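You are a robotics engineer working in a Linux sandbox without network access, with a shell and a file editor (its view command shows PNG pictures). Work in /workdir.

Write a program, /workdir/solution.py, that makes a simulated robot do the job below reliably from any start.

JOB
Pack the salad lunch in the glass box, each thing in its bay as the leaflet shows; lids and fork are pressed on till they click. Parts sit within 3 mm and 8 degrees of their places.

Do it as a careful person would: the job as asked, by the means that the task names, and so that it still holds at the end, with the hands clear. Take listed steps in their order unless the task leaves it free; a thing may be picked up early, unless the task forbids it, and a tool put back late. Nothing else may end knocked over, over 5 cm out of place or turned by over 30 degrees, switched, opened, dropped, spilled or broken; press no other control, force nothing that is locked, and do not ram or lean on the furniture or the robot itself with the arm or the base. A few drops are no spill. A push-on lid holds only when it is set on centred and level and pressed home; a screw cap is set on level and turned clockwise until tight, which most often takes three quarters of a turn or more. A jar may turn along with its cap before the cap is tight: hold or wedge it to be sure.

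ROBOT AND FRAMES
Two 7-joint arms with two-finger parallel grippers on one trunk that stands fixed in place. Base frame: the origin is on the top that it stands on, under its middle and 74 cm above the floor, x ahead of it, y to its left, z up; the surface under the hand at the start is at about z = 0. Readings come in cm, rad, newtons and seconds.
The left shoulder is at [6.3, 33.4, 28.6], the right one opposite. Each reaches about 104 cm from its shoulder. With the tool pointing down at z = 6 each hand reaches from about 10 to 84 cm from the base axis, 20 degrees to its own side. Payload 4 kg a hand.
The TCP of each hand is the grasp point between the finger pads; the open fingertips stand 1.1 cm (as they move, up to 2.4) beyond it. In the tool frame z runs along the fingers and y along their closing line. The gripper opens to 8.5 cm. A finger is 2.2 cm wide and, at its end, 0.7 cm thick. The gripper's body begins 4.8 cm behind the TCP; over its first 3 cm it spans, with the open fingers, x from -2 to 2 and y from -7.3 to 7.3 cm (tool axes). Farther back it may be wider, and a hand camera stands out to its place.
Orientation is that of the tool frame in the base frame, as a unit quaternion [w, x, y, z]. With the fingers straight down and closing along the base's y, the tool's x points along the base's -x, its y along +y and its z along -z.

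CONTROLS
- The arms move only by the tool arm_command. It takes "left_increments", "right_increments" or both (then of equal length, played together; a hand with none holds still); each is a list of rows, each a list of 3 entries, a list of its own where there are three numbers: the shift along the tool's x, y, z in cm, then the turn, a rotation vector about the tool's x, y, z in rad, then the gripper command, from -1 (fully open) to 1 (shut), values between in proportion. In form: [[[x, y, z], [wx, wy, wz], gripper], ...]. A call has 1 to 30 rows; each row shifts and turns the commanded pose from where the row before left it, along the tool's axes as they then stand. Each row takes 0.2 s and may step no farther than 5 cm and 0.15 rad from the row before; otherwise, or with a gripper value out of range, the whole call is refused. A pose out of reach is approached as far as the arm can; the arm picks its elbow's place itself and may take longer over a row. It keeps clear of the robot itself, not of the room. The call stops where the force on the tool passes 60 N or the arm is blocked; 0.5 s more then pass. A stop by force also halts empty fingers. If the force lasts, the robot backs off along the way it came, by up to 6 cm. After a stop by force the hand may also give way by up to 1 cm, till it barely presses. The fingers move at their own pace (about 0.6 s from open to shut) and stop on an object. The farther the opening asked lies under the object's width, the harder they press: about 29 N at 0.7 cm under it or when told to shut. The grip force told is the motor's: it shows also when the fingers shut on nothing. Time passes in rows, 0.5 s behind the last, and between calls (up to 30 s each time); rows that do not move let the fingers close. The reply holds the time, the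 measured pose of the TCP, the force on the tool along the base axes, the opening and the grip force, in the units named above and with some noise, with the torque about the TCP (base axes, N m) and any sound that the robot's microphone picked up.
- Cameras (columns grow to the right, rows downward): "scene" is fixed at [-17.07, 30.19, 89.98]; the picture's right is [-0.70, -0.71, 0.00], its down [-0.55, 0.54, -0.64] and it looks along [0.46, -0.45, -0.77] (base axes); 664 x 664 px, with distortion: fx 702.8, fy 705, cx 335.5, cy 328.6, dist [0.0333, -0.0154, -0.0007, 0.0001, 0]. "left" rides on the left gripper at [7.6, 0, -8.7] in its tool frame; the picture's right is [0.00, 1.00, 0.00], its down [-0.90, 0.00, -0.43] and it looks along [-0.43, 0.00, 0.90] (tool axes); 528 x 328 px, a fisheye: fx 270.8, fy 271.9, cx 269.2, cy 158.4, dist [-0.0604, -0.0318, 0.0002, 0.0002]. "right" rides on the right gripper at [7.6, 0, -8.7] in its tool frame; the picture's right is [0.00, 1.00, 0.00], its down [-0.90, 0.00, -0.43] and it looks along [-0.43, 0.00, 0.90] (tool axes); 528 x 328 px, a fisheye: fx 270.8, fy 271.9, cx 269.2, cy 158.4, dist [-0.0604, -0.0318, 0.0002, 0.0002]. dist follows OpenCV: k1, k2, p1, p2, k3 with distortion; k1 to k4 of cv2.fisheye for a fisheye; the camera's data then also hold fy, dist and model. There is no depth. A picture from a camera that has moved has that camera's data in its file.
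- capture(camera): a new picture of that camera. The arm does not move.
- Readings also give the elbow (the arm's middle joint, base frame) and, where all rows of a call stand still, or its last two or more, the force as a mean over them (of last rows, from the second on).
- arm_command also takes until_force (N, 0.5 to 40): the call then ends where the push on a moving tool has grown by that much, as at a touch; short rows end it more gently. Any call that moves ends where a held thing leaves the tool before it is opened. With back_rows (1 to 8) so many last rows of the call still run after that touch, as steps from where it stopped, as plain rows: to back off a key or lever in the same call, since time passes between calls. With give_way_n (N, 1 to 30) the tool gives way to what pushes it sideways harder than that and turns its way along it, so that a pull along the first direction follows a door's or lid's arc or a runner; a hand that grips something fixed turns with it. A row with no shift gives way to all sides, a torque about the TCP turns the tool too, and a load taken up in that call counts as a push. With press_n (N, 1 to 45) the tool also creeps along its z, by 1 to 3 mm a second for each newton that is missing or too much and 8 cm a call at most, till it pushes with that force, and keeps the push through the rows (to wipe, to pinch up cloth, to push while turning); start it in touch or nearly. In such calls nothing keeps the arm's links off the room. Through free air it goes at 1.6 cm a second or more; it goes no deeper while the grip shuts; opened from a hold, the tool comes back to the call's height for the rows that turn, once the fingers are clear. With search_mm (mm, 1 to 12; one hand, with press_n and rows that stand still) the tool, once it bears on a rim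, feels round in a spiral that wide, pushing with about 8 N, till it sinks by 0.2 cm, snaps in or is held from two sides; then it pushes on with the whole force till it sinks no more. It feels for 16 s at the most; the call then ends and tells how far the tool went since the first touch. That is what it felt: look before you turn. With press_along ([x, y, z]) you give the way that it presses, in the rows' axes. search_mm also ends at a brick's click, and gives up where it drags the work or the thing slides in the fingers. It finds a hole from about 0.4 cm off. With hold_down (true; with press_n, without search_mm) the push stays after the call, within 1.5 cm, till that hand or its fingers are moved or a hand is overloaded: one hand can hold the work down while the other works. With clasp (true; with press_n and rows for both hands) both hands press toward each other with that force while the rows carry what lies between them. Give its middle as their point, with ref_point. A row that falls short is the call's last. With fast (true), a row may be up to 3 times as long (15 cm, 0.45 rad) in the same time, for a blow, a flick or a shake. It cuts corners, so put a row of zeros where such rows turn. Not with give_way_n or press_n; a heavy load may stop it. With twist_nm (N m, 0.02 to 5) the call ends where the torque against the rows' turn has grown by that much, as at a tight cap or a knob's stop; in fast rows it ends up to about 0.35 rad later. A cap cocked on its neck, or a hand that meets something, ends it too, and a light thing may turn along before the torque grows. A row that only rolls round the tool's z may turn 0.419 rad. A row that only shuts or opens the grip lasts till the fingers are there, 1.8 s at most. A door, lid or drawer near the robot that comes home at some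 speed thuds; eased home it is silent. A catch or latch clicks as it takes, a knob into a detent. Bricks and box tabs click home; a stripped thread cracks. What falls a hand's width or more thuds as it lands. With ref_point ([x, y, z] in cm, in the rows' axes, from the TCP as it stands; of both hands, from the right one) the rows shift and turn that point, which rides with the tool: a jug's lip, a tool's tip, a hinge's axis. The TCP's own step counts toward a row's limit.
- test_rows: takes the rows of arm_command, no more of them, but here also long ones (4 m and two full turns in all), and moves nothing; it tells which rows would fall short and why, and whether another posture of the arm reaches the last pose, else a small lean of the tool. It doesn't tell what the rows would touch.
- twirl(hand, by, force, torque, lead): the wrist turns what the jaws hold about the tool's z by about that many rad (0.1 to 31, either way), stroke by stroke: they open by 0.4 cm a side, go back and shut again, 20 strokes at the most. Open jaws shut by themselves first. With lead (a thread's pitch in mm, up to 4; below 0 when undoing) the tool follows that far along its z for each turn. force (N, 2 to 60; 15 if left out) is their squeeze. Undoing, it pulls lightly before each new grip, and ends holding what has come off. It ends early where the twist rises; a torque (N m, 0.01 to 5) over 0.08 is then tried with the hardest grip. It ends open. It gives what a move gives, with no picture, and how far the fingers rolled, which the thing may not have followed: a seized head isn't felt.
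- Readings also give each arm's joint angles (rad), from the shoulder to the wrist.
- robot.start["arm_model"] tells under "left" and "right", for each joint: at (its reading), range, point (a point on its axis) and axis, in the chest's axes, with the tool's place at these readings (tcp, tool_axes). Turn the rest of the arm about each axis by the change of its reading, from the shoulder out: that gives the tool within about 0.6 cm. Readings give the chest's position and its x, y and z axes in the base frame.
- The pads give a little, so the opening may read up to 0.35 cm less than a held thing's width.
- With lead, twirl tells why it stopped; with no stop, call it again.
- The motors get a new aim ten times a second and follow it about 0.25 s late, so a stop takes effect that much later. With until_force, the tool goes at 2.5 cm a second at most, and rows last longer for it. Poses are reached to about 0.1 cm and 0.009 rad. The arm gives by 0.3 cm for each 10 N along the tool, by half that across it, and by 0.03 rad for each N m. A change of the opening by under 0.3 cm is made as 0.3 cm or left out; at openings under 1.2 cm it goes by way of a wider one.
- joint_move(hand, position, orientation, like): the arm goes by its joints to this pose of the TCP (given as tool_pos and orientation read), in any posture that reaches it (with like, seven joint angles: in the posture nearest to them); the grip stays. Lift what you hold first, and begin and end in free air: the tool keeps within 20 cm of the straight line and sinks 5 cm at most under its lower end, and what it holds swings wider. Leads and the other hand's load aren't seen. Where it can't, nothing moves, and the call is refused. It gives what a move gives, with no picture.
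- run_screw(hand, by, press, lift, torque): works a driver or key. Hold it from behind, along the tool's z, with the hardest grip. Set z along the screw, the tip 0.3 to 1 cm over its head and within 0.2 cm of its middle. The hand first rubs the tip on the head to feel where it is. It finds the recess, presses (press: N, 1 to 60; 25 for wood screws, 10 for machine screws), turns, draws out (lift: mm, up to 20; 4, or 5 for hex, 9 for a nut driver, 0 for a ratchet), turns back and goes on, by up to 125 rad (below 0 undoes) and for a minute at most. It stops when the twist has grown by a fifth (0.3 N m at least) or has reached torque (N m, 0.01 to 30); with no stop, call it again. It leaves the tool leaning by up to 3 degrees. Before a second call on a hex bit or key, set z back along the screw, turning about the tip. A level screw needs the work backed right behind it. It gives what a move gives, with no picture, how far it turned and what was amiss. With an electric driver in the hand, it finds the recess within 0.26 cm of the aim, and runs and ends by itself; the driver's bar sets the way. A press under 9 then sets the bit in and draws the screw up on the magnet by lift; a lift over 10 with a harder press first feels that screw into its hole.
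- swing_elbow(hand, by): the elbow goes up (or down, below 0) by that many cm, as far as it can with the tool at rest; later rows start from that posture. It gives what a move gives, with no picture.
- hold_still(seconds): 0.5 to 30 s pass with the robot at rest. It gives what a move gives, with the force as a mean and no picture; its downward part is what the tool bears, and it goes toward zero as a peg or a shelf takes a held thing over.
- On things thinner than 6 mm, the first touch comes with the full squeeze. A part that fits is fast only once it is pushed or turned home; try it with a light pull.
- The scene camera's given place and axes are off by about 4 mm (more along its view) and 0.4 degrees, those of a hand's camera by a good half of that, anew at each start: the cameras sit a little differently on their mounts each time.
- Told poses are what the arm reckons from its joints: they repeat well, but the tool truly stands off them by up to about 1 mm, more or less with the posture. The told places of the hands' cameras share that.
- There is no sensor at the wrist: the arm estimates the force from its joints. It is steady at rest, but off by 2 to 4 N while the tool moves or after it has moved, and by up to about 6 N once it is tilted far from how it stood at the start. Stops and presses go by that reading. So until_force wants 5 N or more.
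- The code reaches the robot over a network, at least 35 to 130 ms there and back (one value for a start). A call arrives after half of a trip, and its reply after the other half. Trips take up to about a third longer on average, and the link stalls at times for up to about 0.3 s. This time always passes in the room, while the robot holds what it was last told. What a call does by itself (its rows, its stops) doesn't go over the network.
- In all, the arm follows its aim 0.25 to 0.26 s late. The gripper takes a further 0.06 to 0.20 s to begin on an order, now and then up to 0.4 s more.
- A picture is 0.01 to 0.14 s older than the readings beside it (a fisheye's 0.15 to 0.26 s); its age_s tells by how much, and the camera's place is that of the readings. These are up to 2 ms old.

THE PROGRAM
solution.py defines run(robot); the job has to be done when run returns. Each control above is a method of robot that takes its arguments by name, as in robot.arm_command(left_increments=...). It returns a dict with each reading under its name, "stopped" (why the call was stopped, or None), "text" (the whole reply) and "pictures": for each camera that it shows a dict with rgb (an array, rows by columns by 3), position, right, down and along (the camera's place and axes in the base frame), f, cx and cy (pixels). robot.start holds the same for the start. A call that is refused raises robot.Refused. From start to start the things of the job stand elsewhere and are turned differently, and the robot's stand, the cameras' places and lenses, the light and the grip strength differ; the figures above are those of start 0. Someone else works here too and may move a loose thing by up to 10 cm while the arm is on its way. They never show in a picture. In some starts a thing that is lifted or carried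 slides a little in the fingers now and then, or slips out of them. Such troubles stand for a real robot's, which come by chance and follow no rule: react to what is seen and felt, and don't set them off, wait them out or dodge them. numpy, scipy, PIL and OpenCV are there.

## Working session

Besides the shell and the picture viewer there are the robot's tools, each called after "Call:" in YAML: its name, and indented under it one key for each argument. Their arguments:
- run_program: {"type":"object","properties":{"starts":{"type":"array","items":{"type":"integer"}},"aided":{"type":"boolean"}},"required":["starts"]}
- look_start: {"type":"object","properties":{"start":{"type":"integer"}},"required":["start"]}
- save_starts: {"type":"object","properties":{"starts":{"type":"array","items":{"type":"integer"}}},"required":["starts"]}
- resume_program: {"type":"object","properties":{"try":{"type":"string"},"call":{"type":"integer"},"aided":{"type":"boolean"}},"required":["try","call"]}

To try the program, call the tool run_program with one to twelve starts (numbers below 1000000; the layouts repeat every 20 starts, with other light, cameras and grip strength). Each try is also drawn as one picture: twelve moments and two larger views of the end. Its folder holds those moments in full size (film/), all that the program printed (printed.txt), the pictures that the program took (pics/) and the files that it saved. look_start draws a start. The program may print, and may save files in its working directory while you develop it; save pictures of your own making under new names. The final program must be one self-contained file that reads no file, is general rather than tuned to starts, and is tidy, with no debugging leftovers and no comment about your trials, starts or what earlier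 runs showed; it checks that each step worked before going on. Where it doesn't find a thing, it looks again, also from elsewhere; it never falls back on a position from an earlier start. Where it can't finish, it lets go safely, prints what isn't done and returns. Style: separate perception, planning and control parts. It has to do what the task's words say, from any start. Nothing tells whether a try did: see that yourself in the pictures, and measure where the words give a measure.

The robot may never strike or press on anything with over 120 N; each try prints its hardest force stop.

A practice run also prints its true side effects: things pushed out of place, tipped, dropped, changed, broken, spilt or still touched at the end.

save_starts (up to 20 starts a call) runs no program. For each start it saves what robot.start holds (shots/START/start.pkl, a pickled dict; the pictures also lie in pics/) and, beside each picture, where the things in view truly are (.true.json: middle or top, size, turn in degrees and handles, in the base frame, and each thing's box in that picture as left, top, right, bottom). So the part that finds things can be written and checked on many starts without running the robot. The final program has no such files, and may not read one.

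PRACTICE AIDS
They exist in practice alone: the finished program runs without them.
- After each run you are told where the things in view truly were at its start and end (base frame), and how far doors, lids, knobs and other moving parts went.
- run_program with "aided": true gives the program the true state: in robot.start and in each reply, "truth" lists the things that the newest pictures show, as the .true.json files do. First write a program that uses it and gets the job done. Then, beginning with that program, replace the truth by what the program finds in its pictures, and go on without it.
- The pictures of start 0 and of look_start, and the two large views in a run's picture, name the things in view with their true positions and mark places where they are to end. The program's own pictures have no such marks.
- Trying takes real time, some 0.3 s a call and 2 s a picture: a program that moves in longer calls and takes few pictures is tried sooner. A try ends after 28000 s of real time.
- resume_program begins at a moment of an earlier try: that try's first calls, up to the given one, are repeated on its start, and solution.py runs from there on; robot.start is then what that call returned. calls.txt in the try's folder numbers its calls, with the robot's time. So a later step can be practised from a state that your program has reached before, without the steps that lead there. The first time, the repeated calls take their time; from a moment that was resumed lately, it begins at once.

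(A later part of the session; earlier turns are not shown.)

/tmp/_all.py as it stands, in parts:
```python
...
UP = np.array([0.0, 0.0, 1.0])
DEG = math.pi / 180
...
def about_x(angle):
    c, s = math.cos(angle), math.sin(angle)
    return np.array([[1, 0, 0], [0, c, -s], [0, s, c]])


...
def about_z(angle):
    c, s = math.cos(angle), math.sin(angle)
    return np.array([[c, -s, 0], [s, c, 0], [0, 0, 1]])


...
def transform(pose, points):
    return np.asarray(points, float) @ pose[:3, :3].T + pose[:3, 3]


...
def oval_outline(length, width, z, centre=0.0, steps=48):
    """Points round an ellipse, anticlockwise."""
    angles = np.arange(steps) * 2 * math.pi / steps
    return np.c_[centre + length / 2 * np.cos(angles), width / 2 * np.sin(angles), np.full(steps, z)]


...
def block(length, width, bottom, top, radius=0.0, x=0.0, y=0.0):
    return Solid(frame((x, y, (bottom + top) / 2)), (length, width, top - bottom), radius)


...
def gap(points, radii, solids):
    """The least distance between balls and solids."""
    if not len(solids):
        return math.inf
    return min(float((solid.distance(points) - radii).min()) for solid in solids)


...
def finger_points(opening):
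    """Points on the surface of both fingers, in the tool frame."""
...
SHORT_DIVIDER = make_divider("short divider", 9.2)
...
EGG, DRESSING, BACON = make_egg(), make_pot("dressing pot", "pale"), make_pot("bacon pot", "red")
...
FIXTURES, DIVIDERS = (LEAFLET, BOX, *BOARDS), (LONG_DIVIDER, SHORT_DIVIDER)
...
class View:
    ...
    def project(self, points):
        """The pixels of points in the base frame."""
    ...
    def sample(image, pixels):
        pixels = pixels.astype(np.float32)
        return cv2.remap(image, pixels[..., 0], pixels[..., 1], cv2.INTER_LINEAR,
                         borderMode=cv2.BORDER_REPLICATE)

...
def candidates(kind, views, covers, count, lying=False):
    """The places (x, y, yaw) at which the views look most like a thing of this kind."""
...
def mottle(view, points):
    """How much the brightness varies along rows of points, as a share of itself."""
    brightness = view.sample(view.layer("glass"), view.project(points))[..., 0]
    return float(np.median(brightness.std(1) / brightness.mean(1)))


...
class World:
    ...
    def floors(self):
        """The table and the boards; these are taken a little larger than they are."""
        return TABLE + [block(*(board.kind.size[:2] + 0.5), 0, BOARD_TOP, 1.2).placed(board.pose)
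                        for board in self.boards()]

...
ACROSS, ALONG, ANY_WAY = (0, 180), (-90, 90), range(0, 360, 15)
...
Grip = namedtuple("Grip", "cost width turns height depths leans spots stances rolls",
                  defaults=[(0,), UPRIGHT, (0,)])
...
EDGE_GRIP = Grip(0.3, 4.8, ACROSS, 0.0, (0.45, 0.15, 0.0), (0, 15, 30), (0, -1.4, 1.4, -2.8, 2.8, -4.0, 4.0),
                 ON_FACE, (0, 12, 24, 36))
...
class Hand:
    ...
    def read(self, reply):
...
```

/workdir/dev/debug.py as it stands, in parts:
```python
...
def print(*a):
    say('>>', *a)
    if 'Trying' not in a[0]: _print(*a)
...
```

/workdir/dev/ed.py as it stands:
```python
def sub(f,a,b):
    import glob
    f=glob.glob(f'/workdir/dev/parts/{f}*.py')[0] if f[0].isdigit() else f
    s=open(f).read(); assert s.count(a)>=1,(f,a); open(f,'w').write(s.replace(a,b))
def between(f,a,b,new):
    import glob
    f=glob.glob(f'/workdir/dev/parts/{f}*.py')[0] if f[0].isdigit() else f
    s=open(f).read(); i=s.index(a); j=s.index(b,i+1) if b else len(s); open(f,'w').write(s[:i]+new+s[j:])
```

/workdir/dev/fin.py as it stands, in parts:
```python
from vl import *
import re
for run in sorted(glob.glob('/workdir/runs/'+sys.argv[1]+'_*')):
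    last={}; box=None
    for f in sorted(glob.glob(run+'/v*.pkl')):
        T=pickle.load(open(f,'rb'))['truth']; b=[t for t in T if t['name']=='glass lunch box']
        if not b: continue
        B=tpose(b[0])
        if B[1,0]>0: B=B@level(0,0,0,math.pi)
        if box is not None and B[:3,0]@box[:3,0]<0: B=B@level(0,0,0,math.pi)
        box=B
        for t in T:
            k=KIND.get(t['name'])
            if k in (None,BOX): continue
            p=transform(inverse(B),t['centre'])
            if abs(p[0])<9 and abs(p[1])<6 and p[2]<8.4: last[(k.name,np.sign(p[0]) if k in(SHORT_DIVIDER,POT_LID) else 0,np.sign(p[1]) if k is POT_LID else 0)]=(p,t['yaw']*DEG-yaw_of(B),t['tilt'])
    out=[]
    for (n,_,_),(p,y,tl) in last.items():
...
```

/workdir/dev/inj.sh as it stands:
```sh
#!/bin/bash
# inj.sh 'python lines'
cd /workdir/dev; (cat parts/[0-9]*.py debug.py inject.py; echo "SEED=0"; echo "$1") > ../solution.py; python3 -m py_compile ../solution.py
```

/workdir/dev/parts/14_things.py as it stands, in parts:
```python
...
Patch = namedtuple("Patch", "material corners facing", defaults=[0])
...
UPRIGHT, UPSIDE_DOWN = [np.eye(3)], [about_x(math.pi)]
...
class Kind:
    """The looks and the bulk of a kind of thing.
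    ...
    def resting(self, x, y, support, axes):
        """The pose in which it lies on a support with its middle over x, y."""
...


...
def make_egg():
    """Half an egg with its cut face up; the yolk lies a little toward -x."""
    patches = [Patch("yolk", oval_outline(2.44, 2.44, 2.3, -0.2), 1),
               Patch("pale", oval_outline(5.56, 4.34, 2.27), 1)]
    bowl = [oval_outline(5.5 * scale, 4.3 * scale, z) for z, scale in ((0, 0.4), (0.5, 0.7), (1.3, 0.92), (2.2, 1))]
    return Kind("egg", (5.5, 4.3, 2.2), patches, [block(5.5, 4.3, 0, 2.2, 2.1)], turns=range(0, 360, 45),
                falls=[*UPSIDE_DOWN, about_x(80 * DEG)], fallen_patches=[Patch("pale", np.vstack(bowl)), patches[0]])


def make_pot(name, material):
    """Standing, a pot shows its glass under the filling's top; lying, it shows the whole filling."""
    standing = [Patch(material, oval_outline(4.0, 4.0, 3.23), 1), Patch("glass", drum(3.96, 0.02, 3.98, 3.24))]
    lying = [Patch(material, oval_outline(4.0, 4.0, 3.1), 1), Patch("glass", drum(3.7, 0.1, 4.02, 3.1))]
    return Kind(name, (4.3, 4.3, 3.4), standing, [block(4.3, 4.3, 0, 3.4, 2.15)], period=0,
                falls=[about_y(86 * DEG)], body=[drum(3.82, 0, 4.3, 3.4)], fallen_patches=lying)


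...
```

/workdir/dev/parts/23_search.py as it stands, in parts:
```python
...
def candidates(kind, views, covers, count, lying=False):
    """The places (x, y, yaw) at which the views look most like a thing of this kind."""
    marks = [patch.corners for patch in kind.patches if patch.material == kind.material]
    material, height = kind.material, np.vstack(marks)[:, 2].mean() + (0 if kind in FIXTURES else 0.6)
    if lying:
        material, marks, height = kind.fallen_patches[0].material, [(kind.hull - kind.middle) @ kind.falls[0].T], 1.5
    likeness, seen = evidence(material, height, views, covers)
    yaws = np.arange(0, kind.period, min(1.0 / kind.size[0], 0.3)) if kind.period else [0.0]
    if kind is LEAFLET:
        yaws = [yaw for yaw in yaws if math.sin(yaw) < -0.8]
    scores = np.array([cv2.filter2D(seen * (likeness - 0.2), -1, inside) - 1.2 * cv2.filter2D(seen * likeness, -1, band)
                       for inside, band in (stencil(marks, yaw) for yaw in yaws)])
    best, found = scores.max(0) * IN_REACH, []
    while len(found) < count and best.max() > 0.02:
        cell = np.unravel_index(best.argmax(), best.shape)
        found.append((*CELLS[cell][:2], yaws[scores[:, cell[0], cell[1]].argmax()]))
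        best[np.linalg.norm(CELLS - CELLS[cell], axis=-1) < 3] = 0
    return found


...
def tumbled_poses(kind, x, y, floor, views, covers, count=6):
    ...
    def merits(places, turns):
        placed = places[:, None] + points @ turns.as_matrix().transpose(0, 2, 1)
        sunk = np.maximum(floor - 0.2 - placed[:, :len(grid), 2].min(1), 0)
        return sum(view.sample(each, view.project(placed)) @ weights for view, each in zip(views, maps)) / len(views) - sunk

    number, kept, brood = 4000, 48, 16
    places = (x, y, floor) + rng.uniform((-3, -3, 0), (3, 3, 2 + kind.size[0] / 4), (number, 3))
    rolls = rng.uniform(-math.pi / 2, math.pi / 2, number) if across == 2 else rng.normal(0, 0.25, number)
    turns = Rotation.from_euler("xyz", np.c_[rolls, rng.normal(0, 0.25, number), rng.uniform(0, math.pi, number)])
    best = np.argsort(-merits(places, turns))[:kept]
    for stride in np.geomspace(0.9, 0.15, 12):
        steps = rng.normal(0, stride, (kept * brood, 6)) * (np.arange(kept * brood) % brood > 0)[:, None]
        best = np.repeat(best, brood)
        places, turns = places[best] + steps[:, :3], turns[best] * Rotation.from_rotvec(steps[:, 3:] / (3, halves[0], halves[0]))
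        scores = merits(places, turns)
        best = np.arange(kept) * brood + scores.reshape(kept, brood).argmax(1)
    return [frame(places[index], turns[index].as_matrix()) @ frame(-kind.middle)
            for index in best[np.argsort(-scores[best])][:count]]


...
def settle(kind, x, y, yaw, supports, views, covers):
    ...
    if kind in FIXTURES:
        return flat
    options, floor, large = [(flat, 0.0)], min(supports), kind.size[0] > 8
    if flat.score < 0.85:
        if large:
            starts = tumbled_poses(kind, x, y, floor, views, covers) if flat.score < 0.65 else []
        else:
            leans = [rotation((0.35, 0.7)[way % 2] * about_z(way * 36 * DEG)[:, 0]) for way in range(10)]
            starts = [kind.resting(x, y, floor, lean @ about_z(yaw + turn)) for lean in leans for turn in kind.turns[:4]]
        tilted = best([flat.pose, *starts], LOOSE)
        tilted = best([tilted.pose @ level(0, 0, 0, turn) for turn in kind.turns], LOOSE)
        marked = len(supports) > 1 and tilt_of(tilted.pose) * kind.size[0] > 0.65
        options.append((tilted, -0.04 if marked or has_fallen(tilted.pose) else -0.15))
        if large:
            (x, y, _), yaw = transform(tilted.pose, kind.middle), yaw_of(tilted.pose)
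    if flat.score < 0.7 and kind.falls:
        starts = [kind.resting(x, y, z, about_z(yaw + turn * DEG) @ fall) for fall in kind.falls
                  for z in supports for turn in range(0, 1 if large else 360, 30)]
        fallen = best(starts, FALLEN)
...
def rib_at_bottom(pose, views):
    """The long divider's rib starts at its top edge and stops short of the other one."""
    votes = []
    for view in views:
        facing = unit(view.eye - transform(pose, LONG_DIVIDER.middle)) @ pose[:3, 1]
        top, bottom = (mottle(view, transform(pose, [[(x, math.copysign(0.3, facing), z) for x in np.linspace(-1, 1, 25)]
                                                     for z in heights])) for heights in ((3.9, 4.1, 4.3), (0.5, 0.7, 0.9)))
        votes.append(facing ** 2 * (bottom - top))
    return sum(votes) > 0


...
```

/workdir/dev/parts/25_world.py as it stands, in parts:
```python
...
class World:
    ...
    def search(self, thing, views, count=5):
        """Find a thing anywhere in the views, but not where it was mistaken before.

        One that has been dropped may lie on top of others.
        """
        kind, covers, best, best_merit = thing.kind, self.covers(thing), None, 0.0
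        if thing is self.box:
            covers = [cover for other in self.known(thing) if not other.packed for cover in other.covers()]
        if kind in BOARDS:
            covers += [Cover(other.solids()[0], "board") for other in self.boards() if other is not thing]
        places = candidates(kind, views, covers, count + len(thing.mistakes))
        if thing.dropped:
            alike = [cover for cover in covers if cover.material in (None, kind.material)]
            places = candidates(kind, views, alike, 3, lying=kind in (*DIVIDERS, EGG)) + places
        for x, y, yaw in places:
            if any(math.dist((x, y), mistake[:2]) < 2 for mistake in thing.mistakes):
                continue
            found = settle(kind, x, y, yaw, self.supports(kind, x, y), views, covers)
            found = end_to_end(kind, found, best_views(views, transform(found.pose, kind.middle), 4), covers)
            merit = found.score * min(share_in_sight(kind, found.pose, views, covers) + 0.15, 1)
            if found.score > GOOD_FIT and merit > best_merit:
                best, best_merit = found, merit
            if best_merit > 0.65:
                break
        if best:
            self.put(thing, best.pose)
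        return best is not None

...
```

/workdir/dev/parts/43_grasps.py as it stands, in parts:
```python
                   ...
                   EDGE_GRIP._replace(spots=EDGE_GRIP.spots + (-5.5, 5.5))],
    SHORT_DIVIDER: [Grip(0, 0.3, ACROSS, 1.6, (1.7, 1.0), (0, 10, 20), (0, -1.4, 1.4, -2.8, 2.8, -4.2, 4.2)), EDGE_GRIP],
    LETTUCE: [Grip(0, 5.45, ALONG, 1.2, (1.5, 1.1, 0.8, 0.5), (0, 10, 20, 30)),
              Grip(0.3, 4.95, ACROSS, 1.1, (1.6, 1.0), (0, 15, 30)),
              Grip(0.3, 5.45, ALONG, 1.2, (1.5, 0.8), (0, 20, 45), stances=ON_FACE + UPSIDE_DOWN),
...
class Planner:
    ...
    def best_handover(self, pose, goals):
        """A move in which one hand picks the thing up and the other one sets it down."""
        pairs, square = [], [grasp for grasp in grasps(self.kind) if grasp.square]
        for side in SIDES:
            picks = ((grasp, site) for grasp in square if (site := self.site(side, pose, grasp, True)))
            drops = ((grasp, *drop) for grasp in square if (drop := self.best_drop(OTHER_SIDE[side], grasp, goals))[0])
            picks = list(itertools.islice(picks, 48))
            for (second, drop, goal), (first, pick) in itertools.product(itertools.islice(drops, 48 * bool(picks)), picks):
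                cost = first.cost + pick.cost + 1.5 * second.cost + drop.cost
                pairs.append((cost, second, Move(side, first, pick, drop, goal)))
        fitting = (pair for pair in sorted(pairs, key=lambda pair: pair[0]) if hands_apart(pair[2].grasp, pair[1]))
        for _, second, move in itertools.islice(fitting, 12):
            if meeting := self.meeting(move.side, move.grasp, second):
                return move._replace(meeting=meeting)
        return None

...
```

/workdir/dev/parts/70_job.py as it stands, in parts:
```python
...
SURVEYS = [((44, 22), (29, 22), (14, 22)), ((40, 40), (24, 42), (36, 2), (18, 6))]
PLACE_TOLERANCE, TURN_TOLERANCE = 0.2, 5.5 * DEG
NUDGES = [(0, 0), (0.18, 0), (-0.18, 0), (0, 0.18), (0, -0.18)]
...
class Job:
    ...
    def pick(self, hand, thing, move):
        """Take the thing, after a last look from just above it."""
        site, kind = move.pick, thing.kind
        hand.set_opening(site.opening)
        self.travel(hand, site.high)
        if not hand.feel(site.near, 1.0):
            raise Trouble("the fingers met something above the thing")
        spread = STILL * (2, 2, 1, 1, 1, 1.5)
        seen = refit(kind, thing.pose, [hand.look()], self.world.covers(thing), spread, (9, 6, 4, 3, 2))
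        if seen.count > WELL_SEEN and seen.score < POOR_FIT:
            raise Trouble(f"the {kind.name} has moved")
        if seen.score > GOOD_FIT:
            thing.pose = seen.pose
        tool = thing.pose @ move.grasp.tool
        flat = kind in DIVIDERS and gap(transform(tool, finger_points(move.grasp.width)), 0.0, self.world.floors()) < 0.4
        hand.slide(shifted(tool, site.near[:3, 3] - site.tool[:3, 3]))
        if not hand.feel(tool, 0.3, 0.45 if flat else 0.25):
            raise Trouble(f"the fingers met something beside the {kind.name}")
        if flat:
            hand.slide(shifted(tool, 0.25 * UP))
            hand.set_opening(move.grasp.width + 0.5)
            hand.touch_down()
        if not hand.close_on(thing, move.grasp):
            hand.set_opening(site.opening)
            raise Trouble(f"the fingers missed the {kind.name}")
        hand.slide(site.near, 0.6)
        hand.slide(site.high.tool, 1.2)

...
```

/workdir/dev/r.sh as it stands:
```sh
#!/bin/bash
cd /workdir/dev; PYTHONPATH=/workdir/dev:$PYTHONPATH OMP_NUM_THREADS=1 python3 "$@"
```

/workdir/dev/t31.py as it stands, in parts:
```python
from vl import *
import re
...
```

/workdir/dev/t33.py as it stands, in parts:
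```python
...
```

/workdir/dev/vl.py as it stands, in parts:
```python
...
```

View /tmp/m.png

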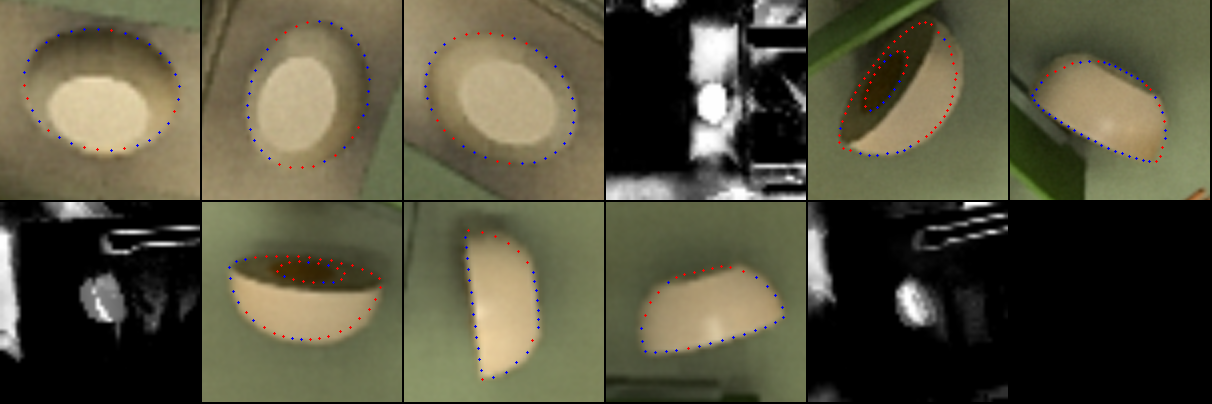

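```bash
cd /workdir/dev; cat > /tmp/e.py <<'E'
from ed import *
between('14','''    bowl = [oval_outline(5.5 * scale''','''

def make_pot''','''    bowl = [oval_outline(5.5 * scale, 4.3 * scale, z) for z, scale in ((0, 0.6), (0.7, 0.82), (1.4, 0.95), (2.2, 1))]
    return Kind("egg", (5.5, 4.3, 2.2), patches, [block(5.5, 4.3, 0, 2.2, 2.1)], turns=range(0, 360, 45),
                falls=[*UPSIDE_DOWN, about_x(80 * DEG)],
                fallen_patches=[Patch("pale", bowl[0], -1), Patch("pale", np.vstack(bowl))])
''')
sub('23','''        material, marks, height = kind.fallen_patches[0].material, [(kind.hull - kind.middle) @ kind.falls[0].T], 1.5
''','''        material, corners, _ = kind.fallen_patches[0]
        marks = [transform(kind.resting(0, 0, 0.6, kind.falls[0]), corners)]
        height = max(marks[0][:, 2].mean(), 1.5)
''')
E
python3 - < /tmp/e.py; sed -n '/^def make_egg/,/^def make_pot/p' parts/14_things.py; ./r.sh t31.py; ./r.sh t33.py
```

```text
def make_egg():
    """Half an egg with its cut face up; the yolk lies a little toward -x."""
    patches = [Patch("yolk", oval_outline(2.44, 2.44, 2.3, -0.2), 1),
               Patch("pale", oval_outline(5.56, 4.34, 2.27), 1)]
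    bowl = [oval_outline(5.5 * scale, 4.3 * scale, z) for z, scale in ((0, 0.6), (0.7, 0.82), (1.4, 0.95), (2.2, 1))]
    return Kind("egg", (5.5, 4.3, 2.2), patches, [block(5.5, 4.3, 0, 2.2, 2.1)], turns=range(0, 360, 45),
                falls=[*UPSIDE_DOWN, about_x(80 * DEG)],
                fallen_patches=[Patch("pale", bowl[0], -1), Patch("pale", np.vstack(bowl))])


def make_pot(name, material):
032_start2 [50, 51, 52] 0.63 134 [ 0.096 -0.061  0.178] 80 79 [0.57, 0.53, 0.5] 1.6
   search True (array([ 0.094, -0.065,  0.181]), 80)
   plan ('left', array([34.685, 30.84 ,  2.968]), np.float64(0.173644896715931), False)
032_start2 [53, 54] 0.53 98 [-0.007 -0.045  0.057] 80 79 [0.31, 0.65] 1.1
   search True (array([-0.01 , -0.047,  0.054]), 80)
   plan ('left', array([34.681, 30.843,  2.968]), np.float64(0.17364897370911078), False)
032_start4 [36, 37, 38] 0.63 102 [ 0.043 -0.029  0.11 ] 80 79 [0.45, 0.6, 0.53] 1.4
   search True (array([ 0.047, -0.025,  0.112]), 80)
   plan ('left', array([39.373, 13.117,  1.768]), np.float64(0.17364513712342827), False)
032_start4 [39, 40] 0.0 0 [ 0.3 -0.3 -2. ] 0 79 [0.0, 0.04] 0.0
   search False False
032_start5 [44, 45, 46] 0.72 169 [0.023 0.028 0.178] 180 180 [0.63, 0.65, 0.63] 2.2
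   search True (array([14.515, 20.394,  0.852]), 80)
   plan None
032_start5 [52, 53, 54] 0.62 116 [-0.014  0.074  0.109] 180 180 [0.61, 0.5, 0.5] 2.0
   search True (array([ -5.976, -51.478,   0.859]), 80)
   plan ('right', array([ 32. , -14. ,   1.2]), np.float64(1.0), False)
[30.5, -5.1, 1.1] [[17.5, -11.0], [23.5, -5.0], [45.5, 14.5], [55.5, 12.5], [14.5, -33.0]] [[23.5, -5.0], [14.5, -33.0], [35.5, -5.5], [31.0, -5.0], [14.5, -27.0]] 1.0
[32.1, 35.1, 3.1] [[32.0, 35.0], [46.0, 33.0], [33.0, 23.0], [20.0, 30.5], [52.5, 33.5]] [[46.5, 33.5], [32.0, 35.0], [33.0, 22.5], [20.0, 30.5], [26.5, 22.5]] 1.0
[33.7, 28.7, 3.1] [[33.5, 28.5], [38.5, -4.0], [51.5, 9.0], [52.0, -0.5], [20.5, 38.0]] [[33.5, 28.5], [34.5, 1.0], [20.5, 38.0], [33.5, -3.0], [10.0, 4.5]] 1.0
```

```bash
cd /workdir/dev; cat > /tmp/e.py <<'E'
from ed import *
sub('25','''lying=kind in (*DIVIDERS, EGG)) + places
''','''lying=kind in DIVIDERS) + places
            places += candidates(kind, views, covers, 8, lying=True) if kind is EGG else []
''')
E
python3 - < /tmp/e.py; ./r.sh t31.py | grep -A2 start5;  ./inj.sh 'DROP=lambda k: 0; TUMBLE=lambda k: 1; LEAFLET_STEPS[:]=LEAFLET_STEPS[3:5]; ATTEMPTS=10'
```

```text
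032_start5 [44, 45, 46] 0.72 169 [0.023 0.028 0.178] 180 180 [0.63, 0.65, 0.63] 2.0
   search True (array([0.024, 0.027, 0.181]), 180)
   plan ('left', array([32. , 20. ,  1.2]), np.float64(1.0), True)
032_start5 [52, 53, 54] 0.62 116 [-0.014  0.074  0.109] 180 180 [0.61, 0.5, 0.5] 2.1
   search True (array([-0.011,  0.077,  0.11 ]), 180)
   plan ('left', array([32. , 20. ,  1.2]), np.float64(1.0), True)
```

Call:
run_program:
  starts: [2,4,5,7]
  aided: true

```text
start 2: the program ran to its end; ended at 742 s after 320 calls; force stops 0; side effects: none; picture: runs/033_start2/film.png
truly, at the start (base frame, cm): glass lunch box middle [28.9, 10.5, 3.2], turned -90.0 degrees; long divider middle [33.9, 49.1, 3.6], turned 2.0 degrees; short divider middle [34.1, 43.8, 3.6], turned 2.0 degrees; short divider middle [34.4, 38.5, 3.6], turned 2.0 degrees; lettuce chunk middle [39.4, 27.3, 3.1], turned 83.0 degrees; boiled egg half middle [29.1, 25.9, 2.3], turned -133.0 degrees; dressing pot middle [37.0, -3.7, 2.9], turned 81.0 degrees; bacon pot middle [26.9, -9.2, 2.9], turned -116.0 degrees; pot lid middle [8.4, -16.3, 0.6], turned 154.0 degrees; pot lid middle [28.9, -18.9, 1.8], turned -164.0 degrees; lunch box lid middle [42.9, -26.1, 2.4], turned 92.0 degrees; travel fork middle [23.8, 43.0, 1.7], turned -86.0 degrees; prep board middle [32.4, 38.5, 1.1], turned -88.0 degrees; lunch leaflet middle [59.0, 13.9, 13.3], turned -93.0 degrees; prep board middle [32.9, -18.0, 0.6], turned -93.0 degrees
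truly, at the end (base frame, cm): glass lunch box middle [28.9, 10.5, 3.2], turned -90.0 degrees; long divider middle [33.9, 49.1, 3.6], turned 2.0 degrees; short divider middle [34.1, 43.8, 3.6], turned 2.0 degrees; short divider middle [34.4, 38.5, 3.6], turned 2.0 degrees; lettuce chunk middle [32.1, 15.4, 2.6], turned -91.0 degrees; boiled egg half middle [25.9, 15.3, 1.8], turned -95.0 degrees; dressing pot middle [37.0, -3.7, 2.9], turned 81.0 degrees; bacon pot middle [26.9, -9.2, 2.9], turned -116.0 degrees; pot lid middle [8.4, -16.3, 0.6], turned 154.0 degrees; pot lid middle [28.9, -18.9, 1.8], turned -164.0 degrees; lunch box lid middle [42.9, -26.1, 2.4], turned 92.0 degrees; travel fork middle [23.8, 43.0, 1.7], turned -86.0 degrees; prep board middle [32.4, 38.5, 1.1], turned -88.0 degrees
The lunch is packed.

start 4: the program ran to its end; ended at 685 s after 307 calls; force stops 0; side effects: none; picture: runs/033_start4/film.png
truly, at the start (base frame, cm): glass lunch box middle [23.2, 6.8, 3.2], turned -166.0 degrees; long divider middle [33.5, 44.1, 3.6], turned 9.0 degrees; short divider middle [34.3, 38.9, 3.6], turned 9.0 degrees; short divider middle [35.2, 33.7, 3.6], turned 9.0 degrees; lettuce chunk middle [43.7, 19.0, 2.6], turned -140.0 degrees; boiled egg half middle [38.8, 27.4, 2.3], turned 24.0 degrees; dressing pot middle [37.8, -4.0, 2.1], turned 25.0 degrees; bacon pot middle [25.2, -6.0, 2.3], turned -163.0 degrees; pot lid middle [8.6, -21.4, 0.6], turned -29.0 degrees; pot lid middle [23.1, -34.6, 1.8], turned -90.0 degrees; lunch box lid middle [38.7, -29.6, 2.6], turned 77.0 degrees; travel fork middle [24.1, 36.8, 1.7], turned -78.0 degrees; prep board middle [31.9, -23.0, 0.6], turned -90.0 degrees; lunch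 leaflet middle [59.6, 7.0, 13.3], turned -87.0 degrees; prep board middle [33.2, 33.5, 1.1], turned -81.0 degrees
truly, at the end (base frame, cm): glass lunch box middle [23.2, 6.8, 3.2], turned -166.0 degrees; long divider middle [33.5, 44.1, 3.6], turned 9.0 degrees; short divider middle [34.3, 38.9, 3.6], turned 9.0 degrees; short divider middle [35.2, 33.7, 3.6], turned 9.0 degrees; lettuce chunk middle [28.7, 5.0, 2.6], turned -165.0 degrees; boiled egg half middle [27.1, 11.0, 1.8], turned -165.0 degrees; dressing pot middle [37.7, -3.7, 2.1], turned 26.0 degrees; bacon pot middle [25.2, -6.0, 2.3], turned -163.0 degrees; pot lid middle [8.6, -21.4, 0.6], turned -29.0 degrees; pot lid middle [23.1, -34.6, 1.8], turned -90.0 degrees; lunch box lid middle [38.7, -29.6, 2.6], turned 77.0 degrees; travel fork middle [24.1, 36.8, 1.7], turned -78.0 degrees; prep board middle [33.2, 33.5, 1.1], turned -81.0 degrees
The lunch is packed.

start 5: the program ran to its end; ended at 524 s after 237 calls; force stops 0; side effects: none; picture: runs/033_start5/film.png
truly, at the start (base frame, cm): glass lunch box middle [29.5, 5.1, 3.2], turned -180.0 degrees; long divider middle [31.7, 40.6, 3.6], turned -8.0 degrees; short divider middle [30.9, 35.4, 3.6], turned -8.0 degrees; short divider middle [30.2, 30.1, 3.6], turned -8.0 degrees; lettuce chunk middle [26.7, 24.7, 3.1], turned 179.0 degrees; boiled egg half middle [18.7, 21.4, 2.3], turned 98.0 degrees; dressing pot middle [18.1, -11.0, 2.9], turned -90.0 degrees; bacon pot middle [18.1, -18.5, 2.9], turned -90.0 degrees; pot lid middle [18.1, -26.4, 1.8], turned -90.0 degrees; pot lid middle [18.1, -34.6, 1.8], turned -90.0 degrees; lunch box lid middle [34.5, -31.0, 2.6], turned 12.0 degrees; travel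 fork middle [20.6, 36.5, 1.7], turned -96.0 degrees; lunch leaflet middle [54.0, 2.8, 13.3], turned -89.0 degrees; prep board middle [26.9, -23.0, 0.6], turned -90.0 degrees; prep board middle [28.2, 30.5, 1.1], turned -98.0 degrees
truly, at the end (base frame, cm): glass lunch box middle [29.5, 5.1, 3.2], turned -180.0 degrees; long divider middle [31.7, 40.6, 3.6], turned -8.0 degrees; short divider middle [30.9, 35.4, 3.6], turned -8.0 degrees; short divider middle [30.2, 30.1, 3.6], turned -8.0 degrees; lettuce chunk middle [34.3, 1.9, 2.6], turned 180.0 degrees; boiled egg half middle [34.3, 8.4, 1.8], turned 180.0 degrees; dressing pot middle [18.1, -11.0, 2.9], turned -90.0 degrees; bacon pot middle [18.1, -18.5, 2.9], turned -90.0 degrees; pot lid middle [18.1, -26.4, 1.8], turned -90.0 degrees; pot lid middle [18.1, -34.6, 1.8], turned -90.0 degrees; lunch box lid middle [34.5, -31.0, 2.6], turned 12.0 degrees; travel fork middle [20.6, 36.5, 1.7], turned -96.0 degrees
The lunch is packed.

start 7: the program ran to its end; ended at 1005 s after 423 calls; force stops 0; side effects: none; picture: runs/033_start7/film.png
truly, at the start (base frame, cm): glass lunch box middle [29.1, -9.4, 3.2], turned 9.0 degrees; long divider middle [33.9, 28.5, 3.6], turned 0.0 degrees; short divider middle [33.9, 23.2, 3.6], turned 0.0 degrees; short divider middle [33.9, 17.9, 3.6], turned 0.0 degrees; lettuce chunk middle [37.5, 6.2, 3.1], turned -108.0 degrees; boiled egg half middle [26.0, 2.7, 1.8], turned 125.0 degrees; dressing pot middle [41.8, -26.3, 2.9], turned -178.0 degrees; bacon pot middle [25.8, -32.8, 2.9], turned 69.0 degrees; pot lid middle [16.6, -40.1, 0.6], turned -47.0 degrees; pot lid middle [23.1, -49.6, 1.8], turned -90.0 degrees; lunch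 box lid middle [39.2, -48.1, 2.6], turned 151.0 degrees; travel fork middle [23.1, 32.6, 1.7], turned 74.0 degrees; lunch leaflet middle [58.5, -5.4, 13.3], turned -86.0 degrees; prep board middle [31.9, -38.0, 0.6], turned -90.0 degrees
truly, at the end (base frame, cm): glass lunch box middle [29.1, -9.4, 3.2], turned 9.0 degrees; long divider middle [33.9, 28.5, 3.6], turned 0.0 degrees; short divider middle [33.9, 23.2, 3.6], turned 0.0 degrees; short divider middle [33.9, 17.9, 3.6], turned 0.0 degrees; lettuce chunk middle [34.4, -11.7, 2.6], turned -171.0 degrees; boiled egg half middle [33.2, -5.5, 1.8], turned -165.0 degrees; dressing pot middle [41.8, -26.3, 2.9], turned -178.0 degrees; pot lid middle [16.6, -40.1, 0.6], turned -47.0 degrees; pot lid middle [23.1, -49.6, 1.8], turned -90.0 degrees; lunch box lid middle [39.2, -48.1, 2.6], turned 151.0 degrees; travel fork middle [23.1, 32.6, 1.7], turned 74.0 degrees; prep board middle [31.9, -38.0, 0.6], turned -90.0 degrees
The lunch is packed.
```

```bash
cd /workdir/dev; ./r.sh fin.py 033; for s in 2 7; do echo "== $s"; awk '/INJECTED tumble of egg/{f=1} f' ../runs/033_start$s/log.txt | grep -vE "follow|  !" | sed 's/>> Trying again, since//; s/cost.*lean/lean/' | cut -c1-125 | tail -14; done; grep -hE ">>" ../runs/033_start7/log.txt | cut -c1-100
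```

```text
start2 letl 0.07 egge 0.18
start4 letl 0.13 egge 0.06
start5 letl 0.04 egge 0.12
start7 letl 0.09 egge 0.17
== 2
#269 INJECTED tumble of egg -86.4834724599069 [34.01 30.   15.01]
#269  it slipped out.
#281 search egg True [50, 51, 52] [33.3  34.75  2.3 ] err [ 0.1  -0.05 -0.  ] y1 t0/0
#291 measure egg True [53, 54] (0.78, 162) [33.31 34.77  2.3 ] err [ 0.11 -0.03 -0.  ] y2 t0/0
#291 plan egg left  w5.5 final lean 0/0 open 7.5/6.2 0.5s
#299   grip True 5.43 7.7 last look 55 (0.83, 114) err [ 0.05 -0.06 -0.  ] y2 t0/0
#308   let go off [ 0.03 -0.01  0.1 ] 5.43 6.9
#318 measure egg True [57, 58] (0.85, 168) [25.9 15.3  1.8] err [ 0.  0. -0.] y0 t0/0
#318 >> The lunch is packed.
#320 pictures 58 cpu 54
== 7
#364 plan egg None 0.6s
#364 PUSH ('right', array([-10.48,  -0.6 ,   0.  ]), array([28.13,  0.47,  2.52]), array([ 0., -0., -1.])) 23.6s
#369     touch [0.05 0.02 0.33] z 2.40
#384 measure egg False [71, 72] (0.12, 132) [13.32 -1.57  1.1 ] err [-1.98  1.93 -0.  ] y-53 t0/0
#384 measure egg False [72] (0.14, 78) [13.32 -1.57  1.1 ] err [-1.98  1.93 -0.  ] y-53 t0/0
#384 search egg True [72] [15.27 -3.55  1.1 ] err [-0.03 -0.05 -0.  ] y1 t0/0
#384  the egg is not where it was.
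#394 measure egg True [73, 74] (0.85, 168) [15.29 -3.4   1.1 ] err [-0.01  0.1  -0.  ] y-0 t0/0
#394 plan egg right  w5.5 final lean 0/0 open 7.5/6.2 0.4s
#402   grip True 5.47 6.1 last look 75 (0.8, 120) err [ 0.01  0.08 -0.  ] y0 t0/0
#411   let go off [0.04 0.04 0.23] 5.4 5.1
#421 measure egg True [77, 78] (0.85, 173) [33.2  -5.32  1.8 ] err [ 0.    0.18 -0.  ] y-0 t0/0
#421 >> The lunch is packed.
#423 pictures 78 cpu 105
#80 >> Trying again, since it slipped out.
#264 >> Trying again, since it slipped out.
#339 >> Trying again, since the arm stopped: stopped (right hand): the held thing left the tool; the
#384 >> Trying again, since the egg is not where it was.
#421 >> The lunch is packed.
```

```bash
cd /workdir/dev; cat parts/10_geometry.py; cat build.sh; awk 'length>120{print FILENAME":"FNR": "length}' parts/*.py; python3 -m pyflakes --version 2>&1 | head -1
```

```text
"""Pack the salad lunch: dividers, food, pots, pot lids, box lid and fork, as the leaflet shows.

Lengths are in cm, angles in rad, forces in N. A pose is a 4 x 4 matrix. The frame of a thing has
its origin under its middle, x along its length and z up.
"""
import contextlib
import functools
import itertools
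import math
from collections import deque, namedtuple

import cv2
import numpy as np
from scipy.sparse.csgraph import dijkstra
from scipy.spatial.distance import cdist
from scipy.spatial.transform import Rotation

# =============================================================================================
# Geometry
# =============================================================================================

UP = np.array([0.0, 0.0, 1.0])
DEG = math.pi / 180


def unit(v):
    return v / (np.linalg.norm(v, axis=-1, keepdims=True) + 1e-12)


def rotation(vector):
    return cv2.Rodrigues(np.asarray(vector, float))[0]


def rotation_vector(matrix):
    return Rotation.from_matrix(matrix).as_rotvec()


def about_x(angle):
    c, s = math.cos(angle), math.sin(angle)
    return np.array([[1, 0, 0], [0, c, -s], [0, s, c]])


def about_y(angle):
    c, s = math.cos(angle), math.sin(angle)
    return np.array([[c, 0, s], [0, 1, 0], [-s, 0, c]])


def about_z(angle):
    c, s = math.cos(angle), math.sin(angle)
    return np.array([[c, -s, 0], [s, c, 0], [0, 0, 1]])


def frame(place=(0, 0, 0), axes=None):
    pose = np.eye(4)
    pose[:3, 3] = place
    if axes is not None:
        pose[:3, :3] = axes
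    return pose


def level(x, y, z, yaw=0.0):
    return frame((x, y, z), about_z(yaw))


def inverse(pose):
    return frame(-pose[:3, :3].T @ pose[:3, 3], pose[:3, :3].T)


def transform(pose, points):
    return np.asarray(points, float) @ pose[:3, :3].T + pose[:3, 3]


def shifted(pose, shift):
    return frame(pose[:3, 3] + shift, pose[:3, :3])


def nudged(pose, step):
    """The pose moved by a shift and a rotation vector, both in its own axes."""
    return pose @ frame(step[:3], rotation(step[3:]))


def difference(start, end):
    """The step that nudges start to end."""
    relative = inverse(start) @ end
    return np.r_[relative[:3, 3], rotation_vector(relative[:3, :3])]


def yaw_of(pose):
    return math.atan2(pose[1, 0], pose[0, 0])


def tilt_of(pose):
    return math.acos(np.clip(pose[2, 2], -1, 1))


def ramp(value, low, high):
    return np.clip((value - low) / (high - low), 0, 1)


def wrapped(angle, period=2 * math.pi):
    return (angle + period / 2) % period - period / 2


def tool_axes(yaw, lean=0.0):
    """Fingers down; the camera looks toward yaw, and lean tips the fingers that way too."""
    return about_z(yaw) @ about_y(math.pi - lean)


def rounded_outline(length, width, radius, z, centre=0.0, steps=6):
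    """The corners of a rounded rectangle, anticlockwise."""
    points = []
    for quarter, (sx, sy) in enumerate(((1, 1), (-1, 1), (-1, -1), (1, -1))):
        for angle in (quarter + np.linspace(0, 1, steps if radius else 1)) * math.pi / 2:
            points.append((centre + sx * (length / 2 - radius) + radius * math.cos(angle),
                           sy * (width / 2 - radius) + radius * math.sin(angle), z))
    return np.array(points)


def oval_outline(length, width, z, centre=0.0, steps=48):
    """Points round an ellipse, anticlockwise."""
    angles = np.arange(steps) * 2 * math.pi / steps
    return np.c_[centre + length / 2 * np.cos(angles), width / 2 * np.sin(angles), np.full(steps, z)]


class Solid:
    """A block with rounded upright edges, given by its middle and its size."""

    def __init__(self, pose, size, radius=0.0):
        self.pose, self.size, self.radius = pose, np.asarray(size, float), radius

    def placed(self, pose):
        return Solid(pose @ self.pose, self.size, self.radius)

    def distance(self, points):
        beyond = abs((points - self.pose[:3, 3]) @ self.pose[:3, :3]) - self.size / 2
        x, y, z = beyond[..., 0] + self.radius, beyond[..., 1] + self.radius, beyond[..., 2]
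        side = (np.hypot(np.maximum(x, 0), np.maximum(y, 0)) + np.minimum(np.maximum(x, y), 0)
                - self.radius)
        return np.hypot(np.maximum(side, 0), np.maximum(z, 0)) + np.minimum(np.maximum(side, z), 0)

    def hides(self, eye, points, behind=False):
        """Which points it covers as seen from the eye; with behind, also those that it backs."""
        start, ray = (eye - self.pose[:3, 3]) @ self.pose[:3, :3], (points - eye) @ self.pose[:3, :3]
        ray = np.where(abs(ray) < 1e-9, 1e-9, ray)
        middle, half = -start / ray, (self.size / 2 + 0.15) / abs(ray)
        enters, leaves = (middle - half).max(-1), (middle + half).min(-1)
        return (enters < leaves) & (leaves > 0) & (behind | (enters < 0.985))

    def corners(self):
        rings = [rounded_outline(*self.size[:2], self.radius, side * self.size[2] / 2, steps=3)
                 for side in (-1, 1)]
        points = np.vstack(rings + [(ring + np.roll(ring, 1, 0)) / 2 for ring in rings])
        return transform(self.pose, points)


def block(length, width, bottom, top, radius=0.0, x=0.0, y=0.0):
    return Solid(frame((x, y, (bottom + top) / 2)), (length, width, top - bottom), radius)


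def nearby(solids, point, radius):
    return [solid for solid in solids if solid.distance(point) < radius]


def gap(points, radii, solids):
    """The least distance between balls and solids."""
    if not len(solids):
        return math.inf
    return min(float((solid.distance(points) - radii).min()) for solid in solids)

#!/bin/bash
cd /workdir/dev
if [ "$1" = final ]; then cat parts/[0-9]*.py > ../solution.py; else cat parts/[0-9]*.py debug.py > ../solution.py; fi
python3 -m py_compile ../solution.py && wc -l ../solution.py
parts/23_search.py:107: 124
parts/23_search.py:117: 129
parts/23_search.py:153: 121
parts/23_search.py:216: 121
parts/23_search.py:217: 123
parts/43_grasps.py:24: 121
parts/43_grasps.py:221: 123
parts/70_job.py:195: 121
python3.13: No module named pyflakes
```

```bash
cd /workdir/dev; cat > /tmp/e.py <<'E'
from ed import *
sub('23','''        return sum(view.sample(each, view.project(placed)) @ weights for view, each in zip(views, maps)) / len(views) - sunk
''','''        fills = [view.sample(each, view.project(placed)) @ weights for view, each in zip(views, maps)]
        return np.mean(fills, 0) - sunk
''')
sub('23','''        places, turns = places[best] + steps[:, :3], turns[best] * Rotation.from_rotvec(steps[:, 3:] / (3, halves[0], halves[0]))
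''','''        places = places[best] + steps[:, :3]
        turns = turns[best] * Rotation.from_rotvec(steps[:, 3:] / (3, halves[0], halves[0]))
''')
sub('23','''            starts = [kind.resting(x, y, floor, lean @ about_z(yaw + turn)) for lean in leans for turn in kind.turns[:4]]
''','''            starts = [kind.resting(x, y, floor, lean @ about_z(yaw + turn))
                      for lean in leans for turn in kind.turns[:4]]
''')
sub('23','''        top, bottom = (mottle(view, transform(pose, [[(x, math.copysign(0.3, facing), z) for x in np.linspace(-1, 1, 25)]
                                                     for z in heights])) for heights in ((3.9, 4.1, 4.3), (0.5, 0.7, 0.9)))
''','''        rows = np.array([[(x, math.copysign(0.3, facing), z) for x in np.linspace(-1, 1, 25)] for z in (0.5, 0.7, 0.9)])
        bottom, top = (mottle(view, transform(pose, rows + UP * rise)) for rise in (0, 3.4))
''')
sub('43','''    SHORT_DIVIDER: [Grip(0, 0.3, ACROSS, 1.6, (1.7, 1.0), (0, 10, 20), (0, -1.4, 1.4, -2.8, 2.8, -4.2, 4.2)), EDGE_GRIP],
''','''    SHORT_DIVIDER: [Grip(0, 0.3, ACROSS, 1.6, (1.7, 1.0), (0, 10, 20), (0, -1.4, 1.4, -2.8, 2.8, -4.2, 4.2)),
                    EDGE_GRIP],
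''')
sub('43','''            for (second, drop, goal), (first, pick) in itertools.product(itertools.islice(drops, 48 * bool(picks)), picks):
''','''            drops = list(itertools.islice(drops, 48)) if picks else []
            for (second, drop, goal), (first, pick) in itertools.product(drops, picks):
''')
sub('70','''        flat = kind in DIVIDERS and gap(transform(tool, finger_points(move.grasp.width)), 0.0, self.world.floors()) < 0.4
''','''        fingers = transform(tool, finger_points(move.grasp.width))
        flat = kind in DIVIDERS and gap(fingers, 0.0, self.world.floors()) < 0.4
''')
sub('70','0.2, 5.5 * DEG','0.2, 5 * DEG')
E
python3 - < /tmp/e.py; awk 'length>120{print FILENAME":"FNR": "length}' parts/*.py; cat > unused.py <<'E'
import ast,re,glob
src=''.join(open(f).read() for f in sorted(glob.glob('/workdir/dev/parts/[0-9]*.py'))); T=ast.parse(src)
names=set()
for n in ast.walk(T):
    if isinstance(n,(ast.FunctionDef,ast.ClassDef)): names.add(n.name)
    if isinstance(n,ast.Name) and isinstance(n.ctx,ast.Store): names.add(n.id)
    if isinstance(n,ast.Attribute) and isinstance(n.ctx,ast.Store): names.add(n.attr)
print([n for n in names if len(re.findall(r'\b'+n+r'\b',src))<2])
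for f in ast.walk(T):
    if isinstance(f,ast.FunctionDef):
        st={n.id for n in ast.walk(f) if isinstance(n,ast.Name) and isinstance(n.ctx,ast.Store)}|{a.arg for a in f.args.args}
        ld={n.id for n in ast.walk(f) if isinstance(n,ast.Name) and isinstance(n.ctx,ast.Load)}
        if st-ld-{'_','self'}: print(f.name,st-ld-{'_','self'})
E
python3 unused.py; ./build.sh; cp -r parts /tmp/parts_1420
```

```text
[]
2346 ../solution.py
```

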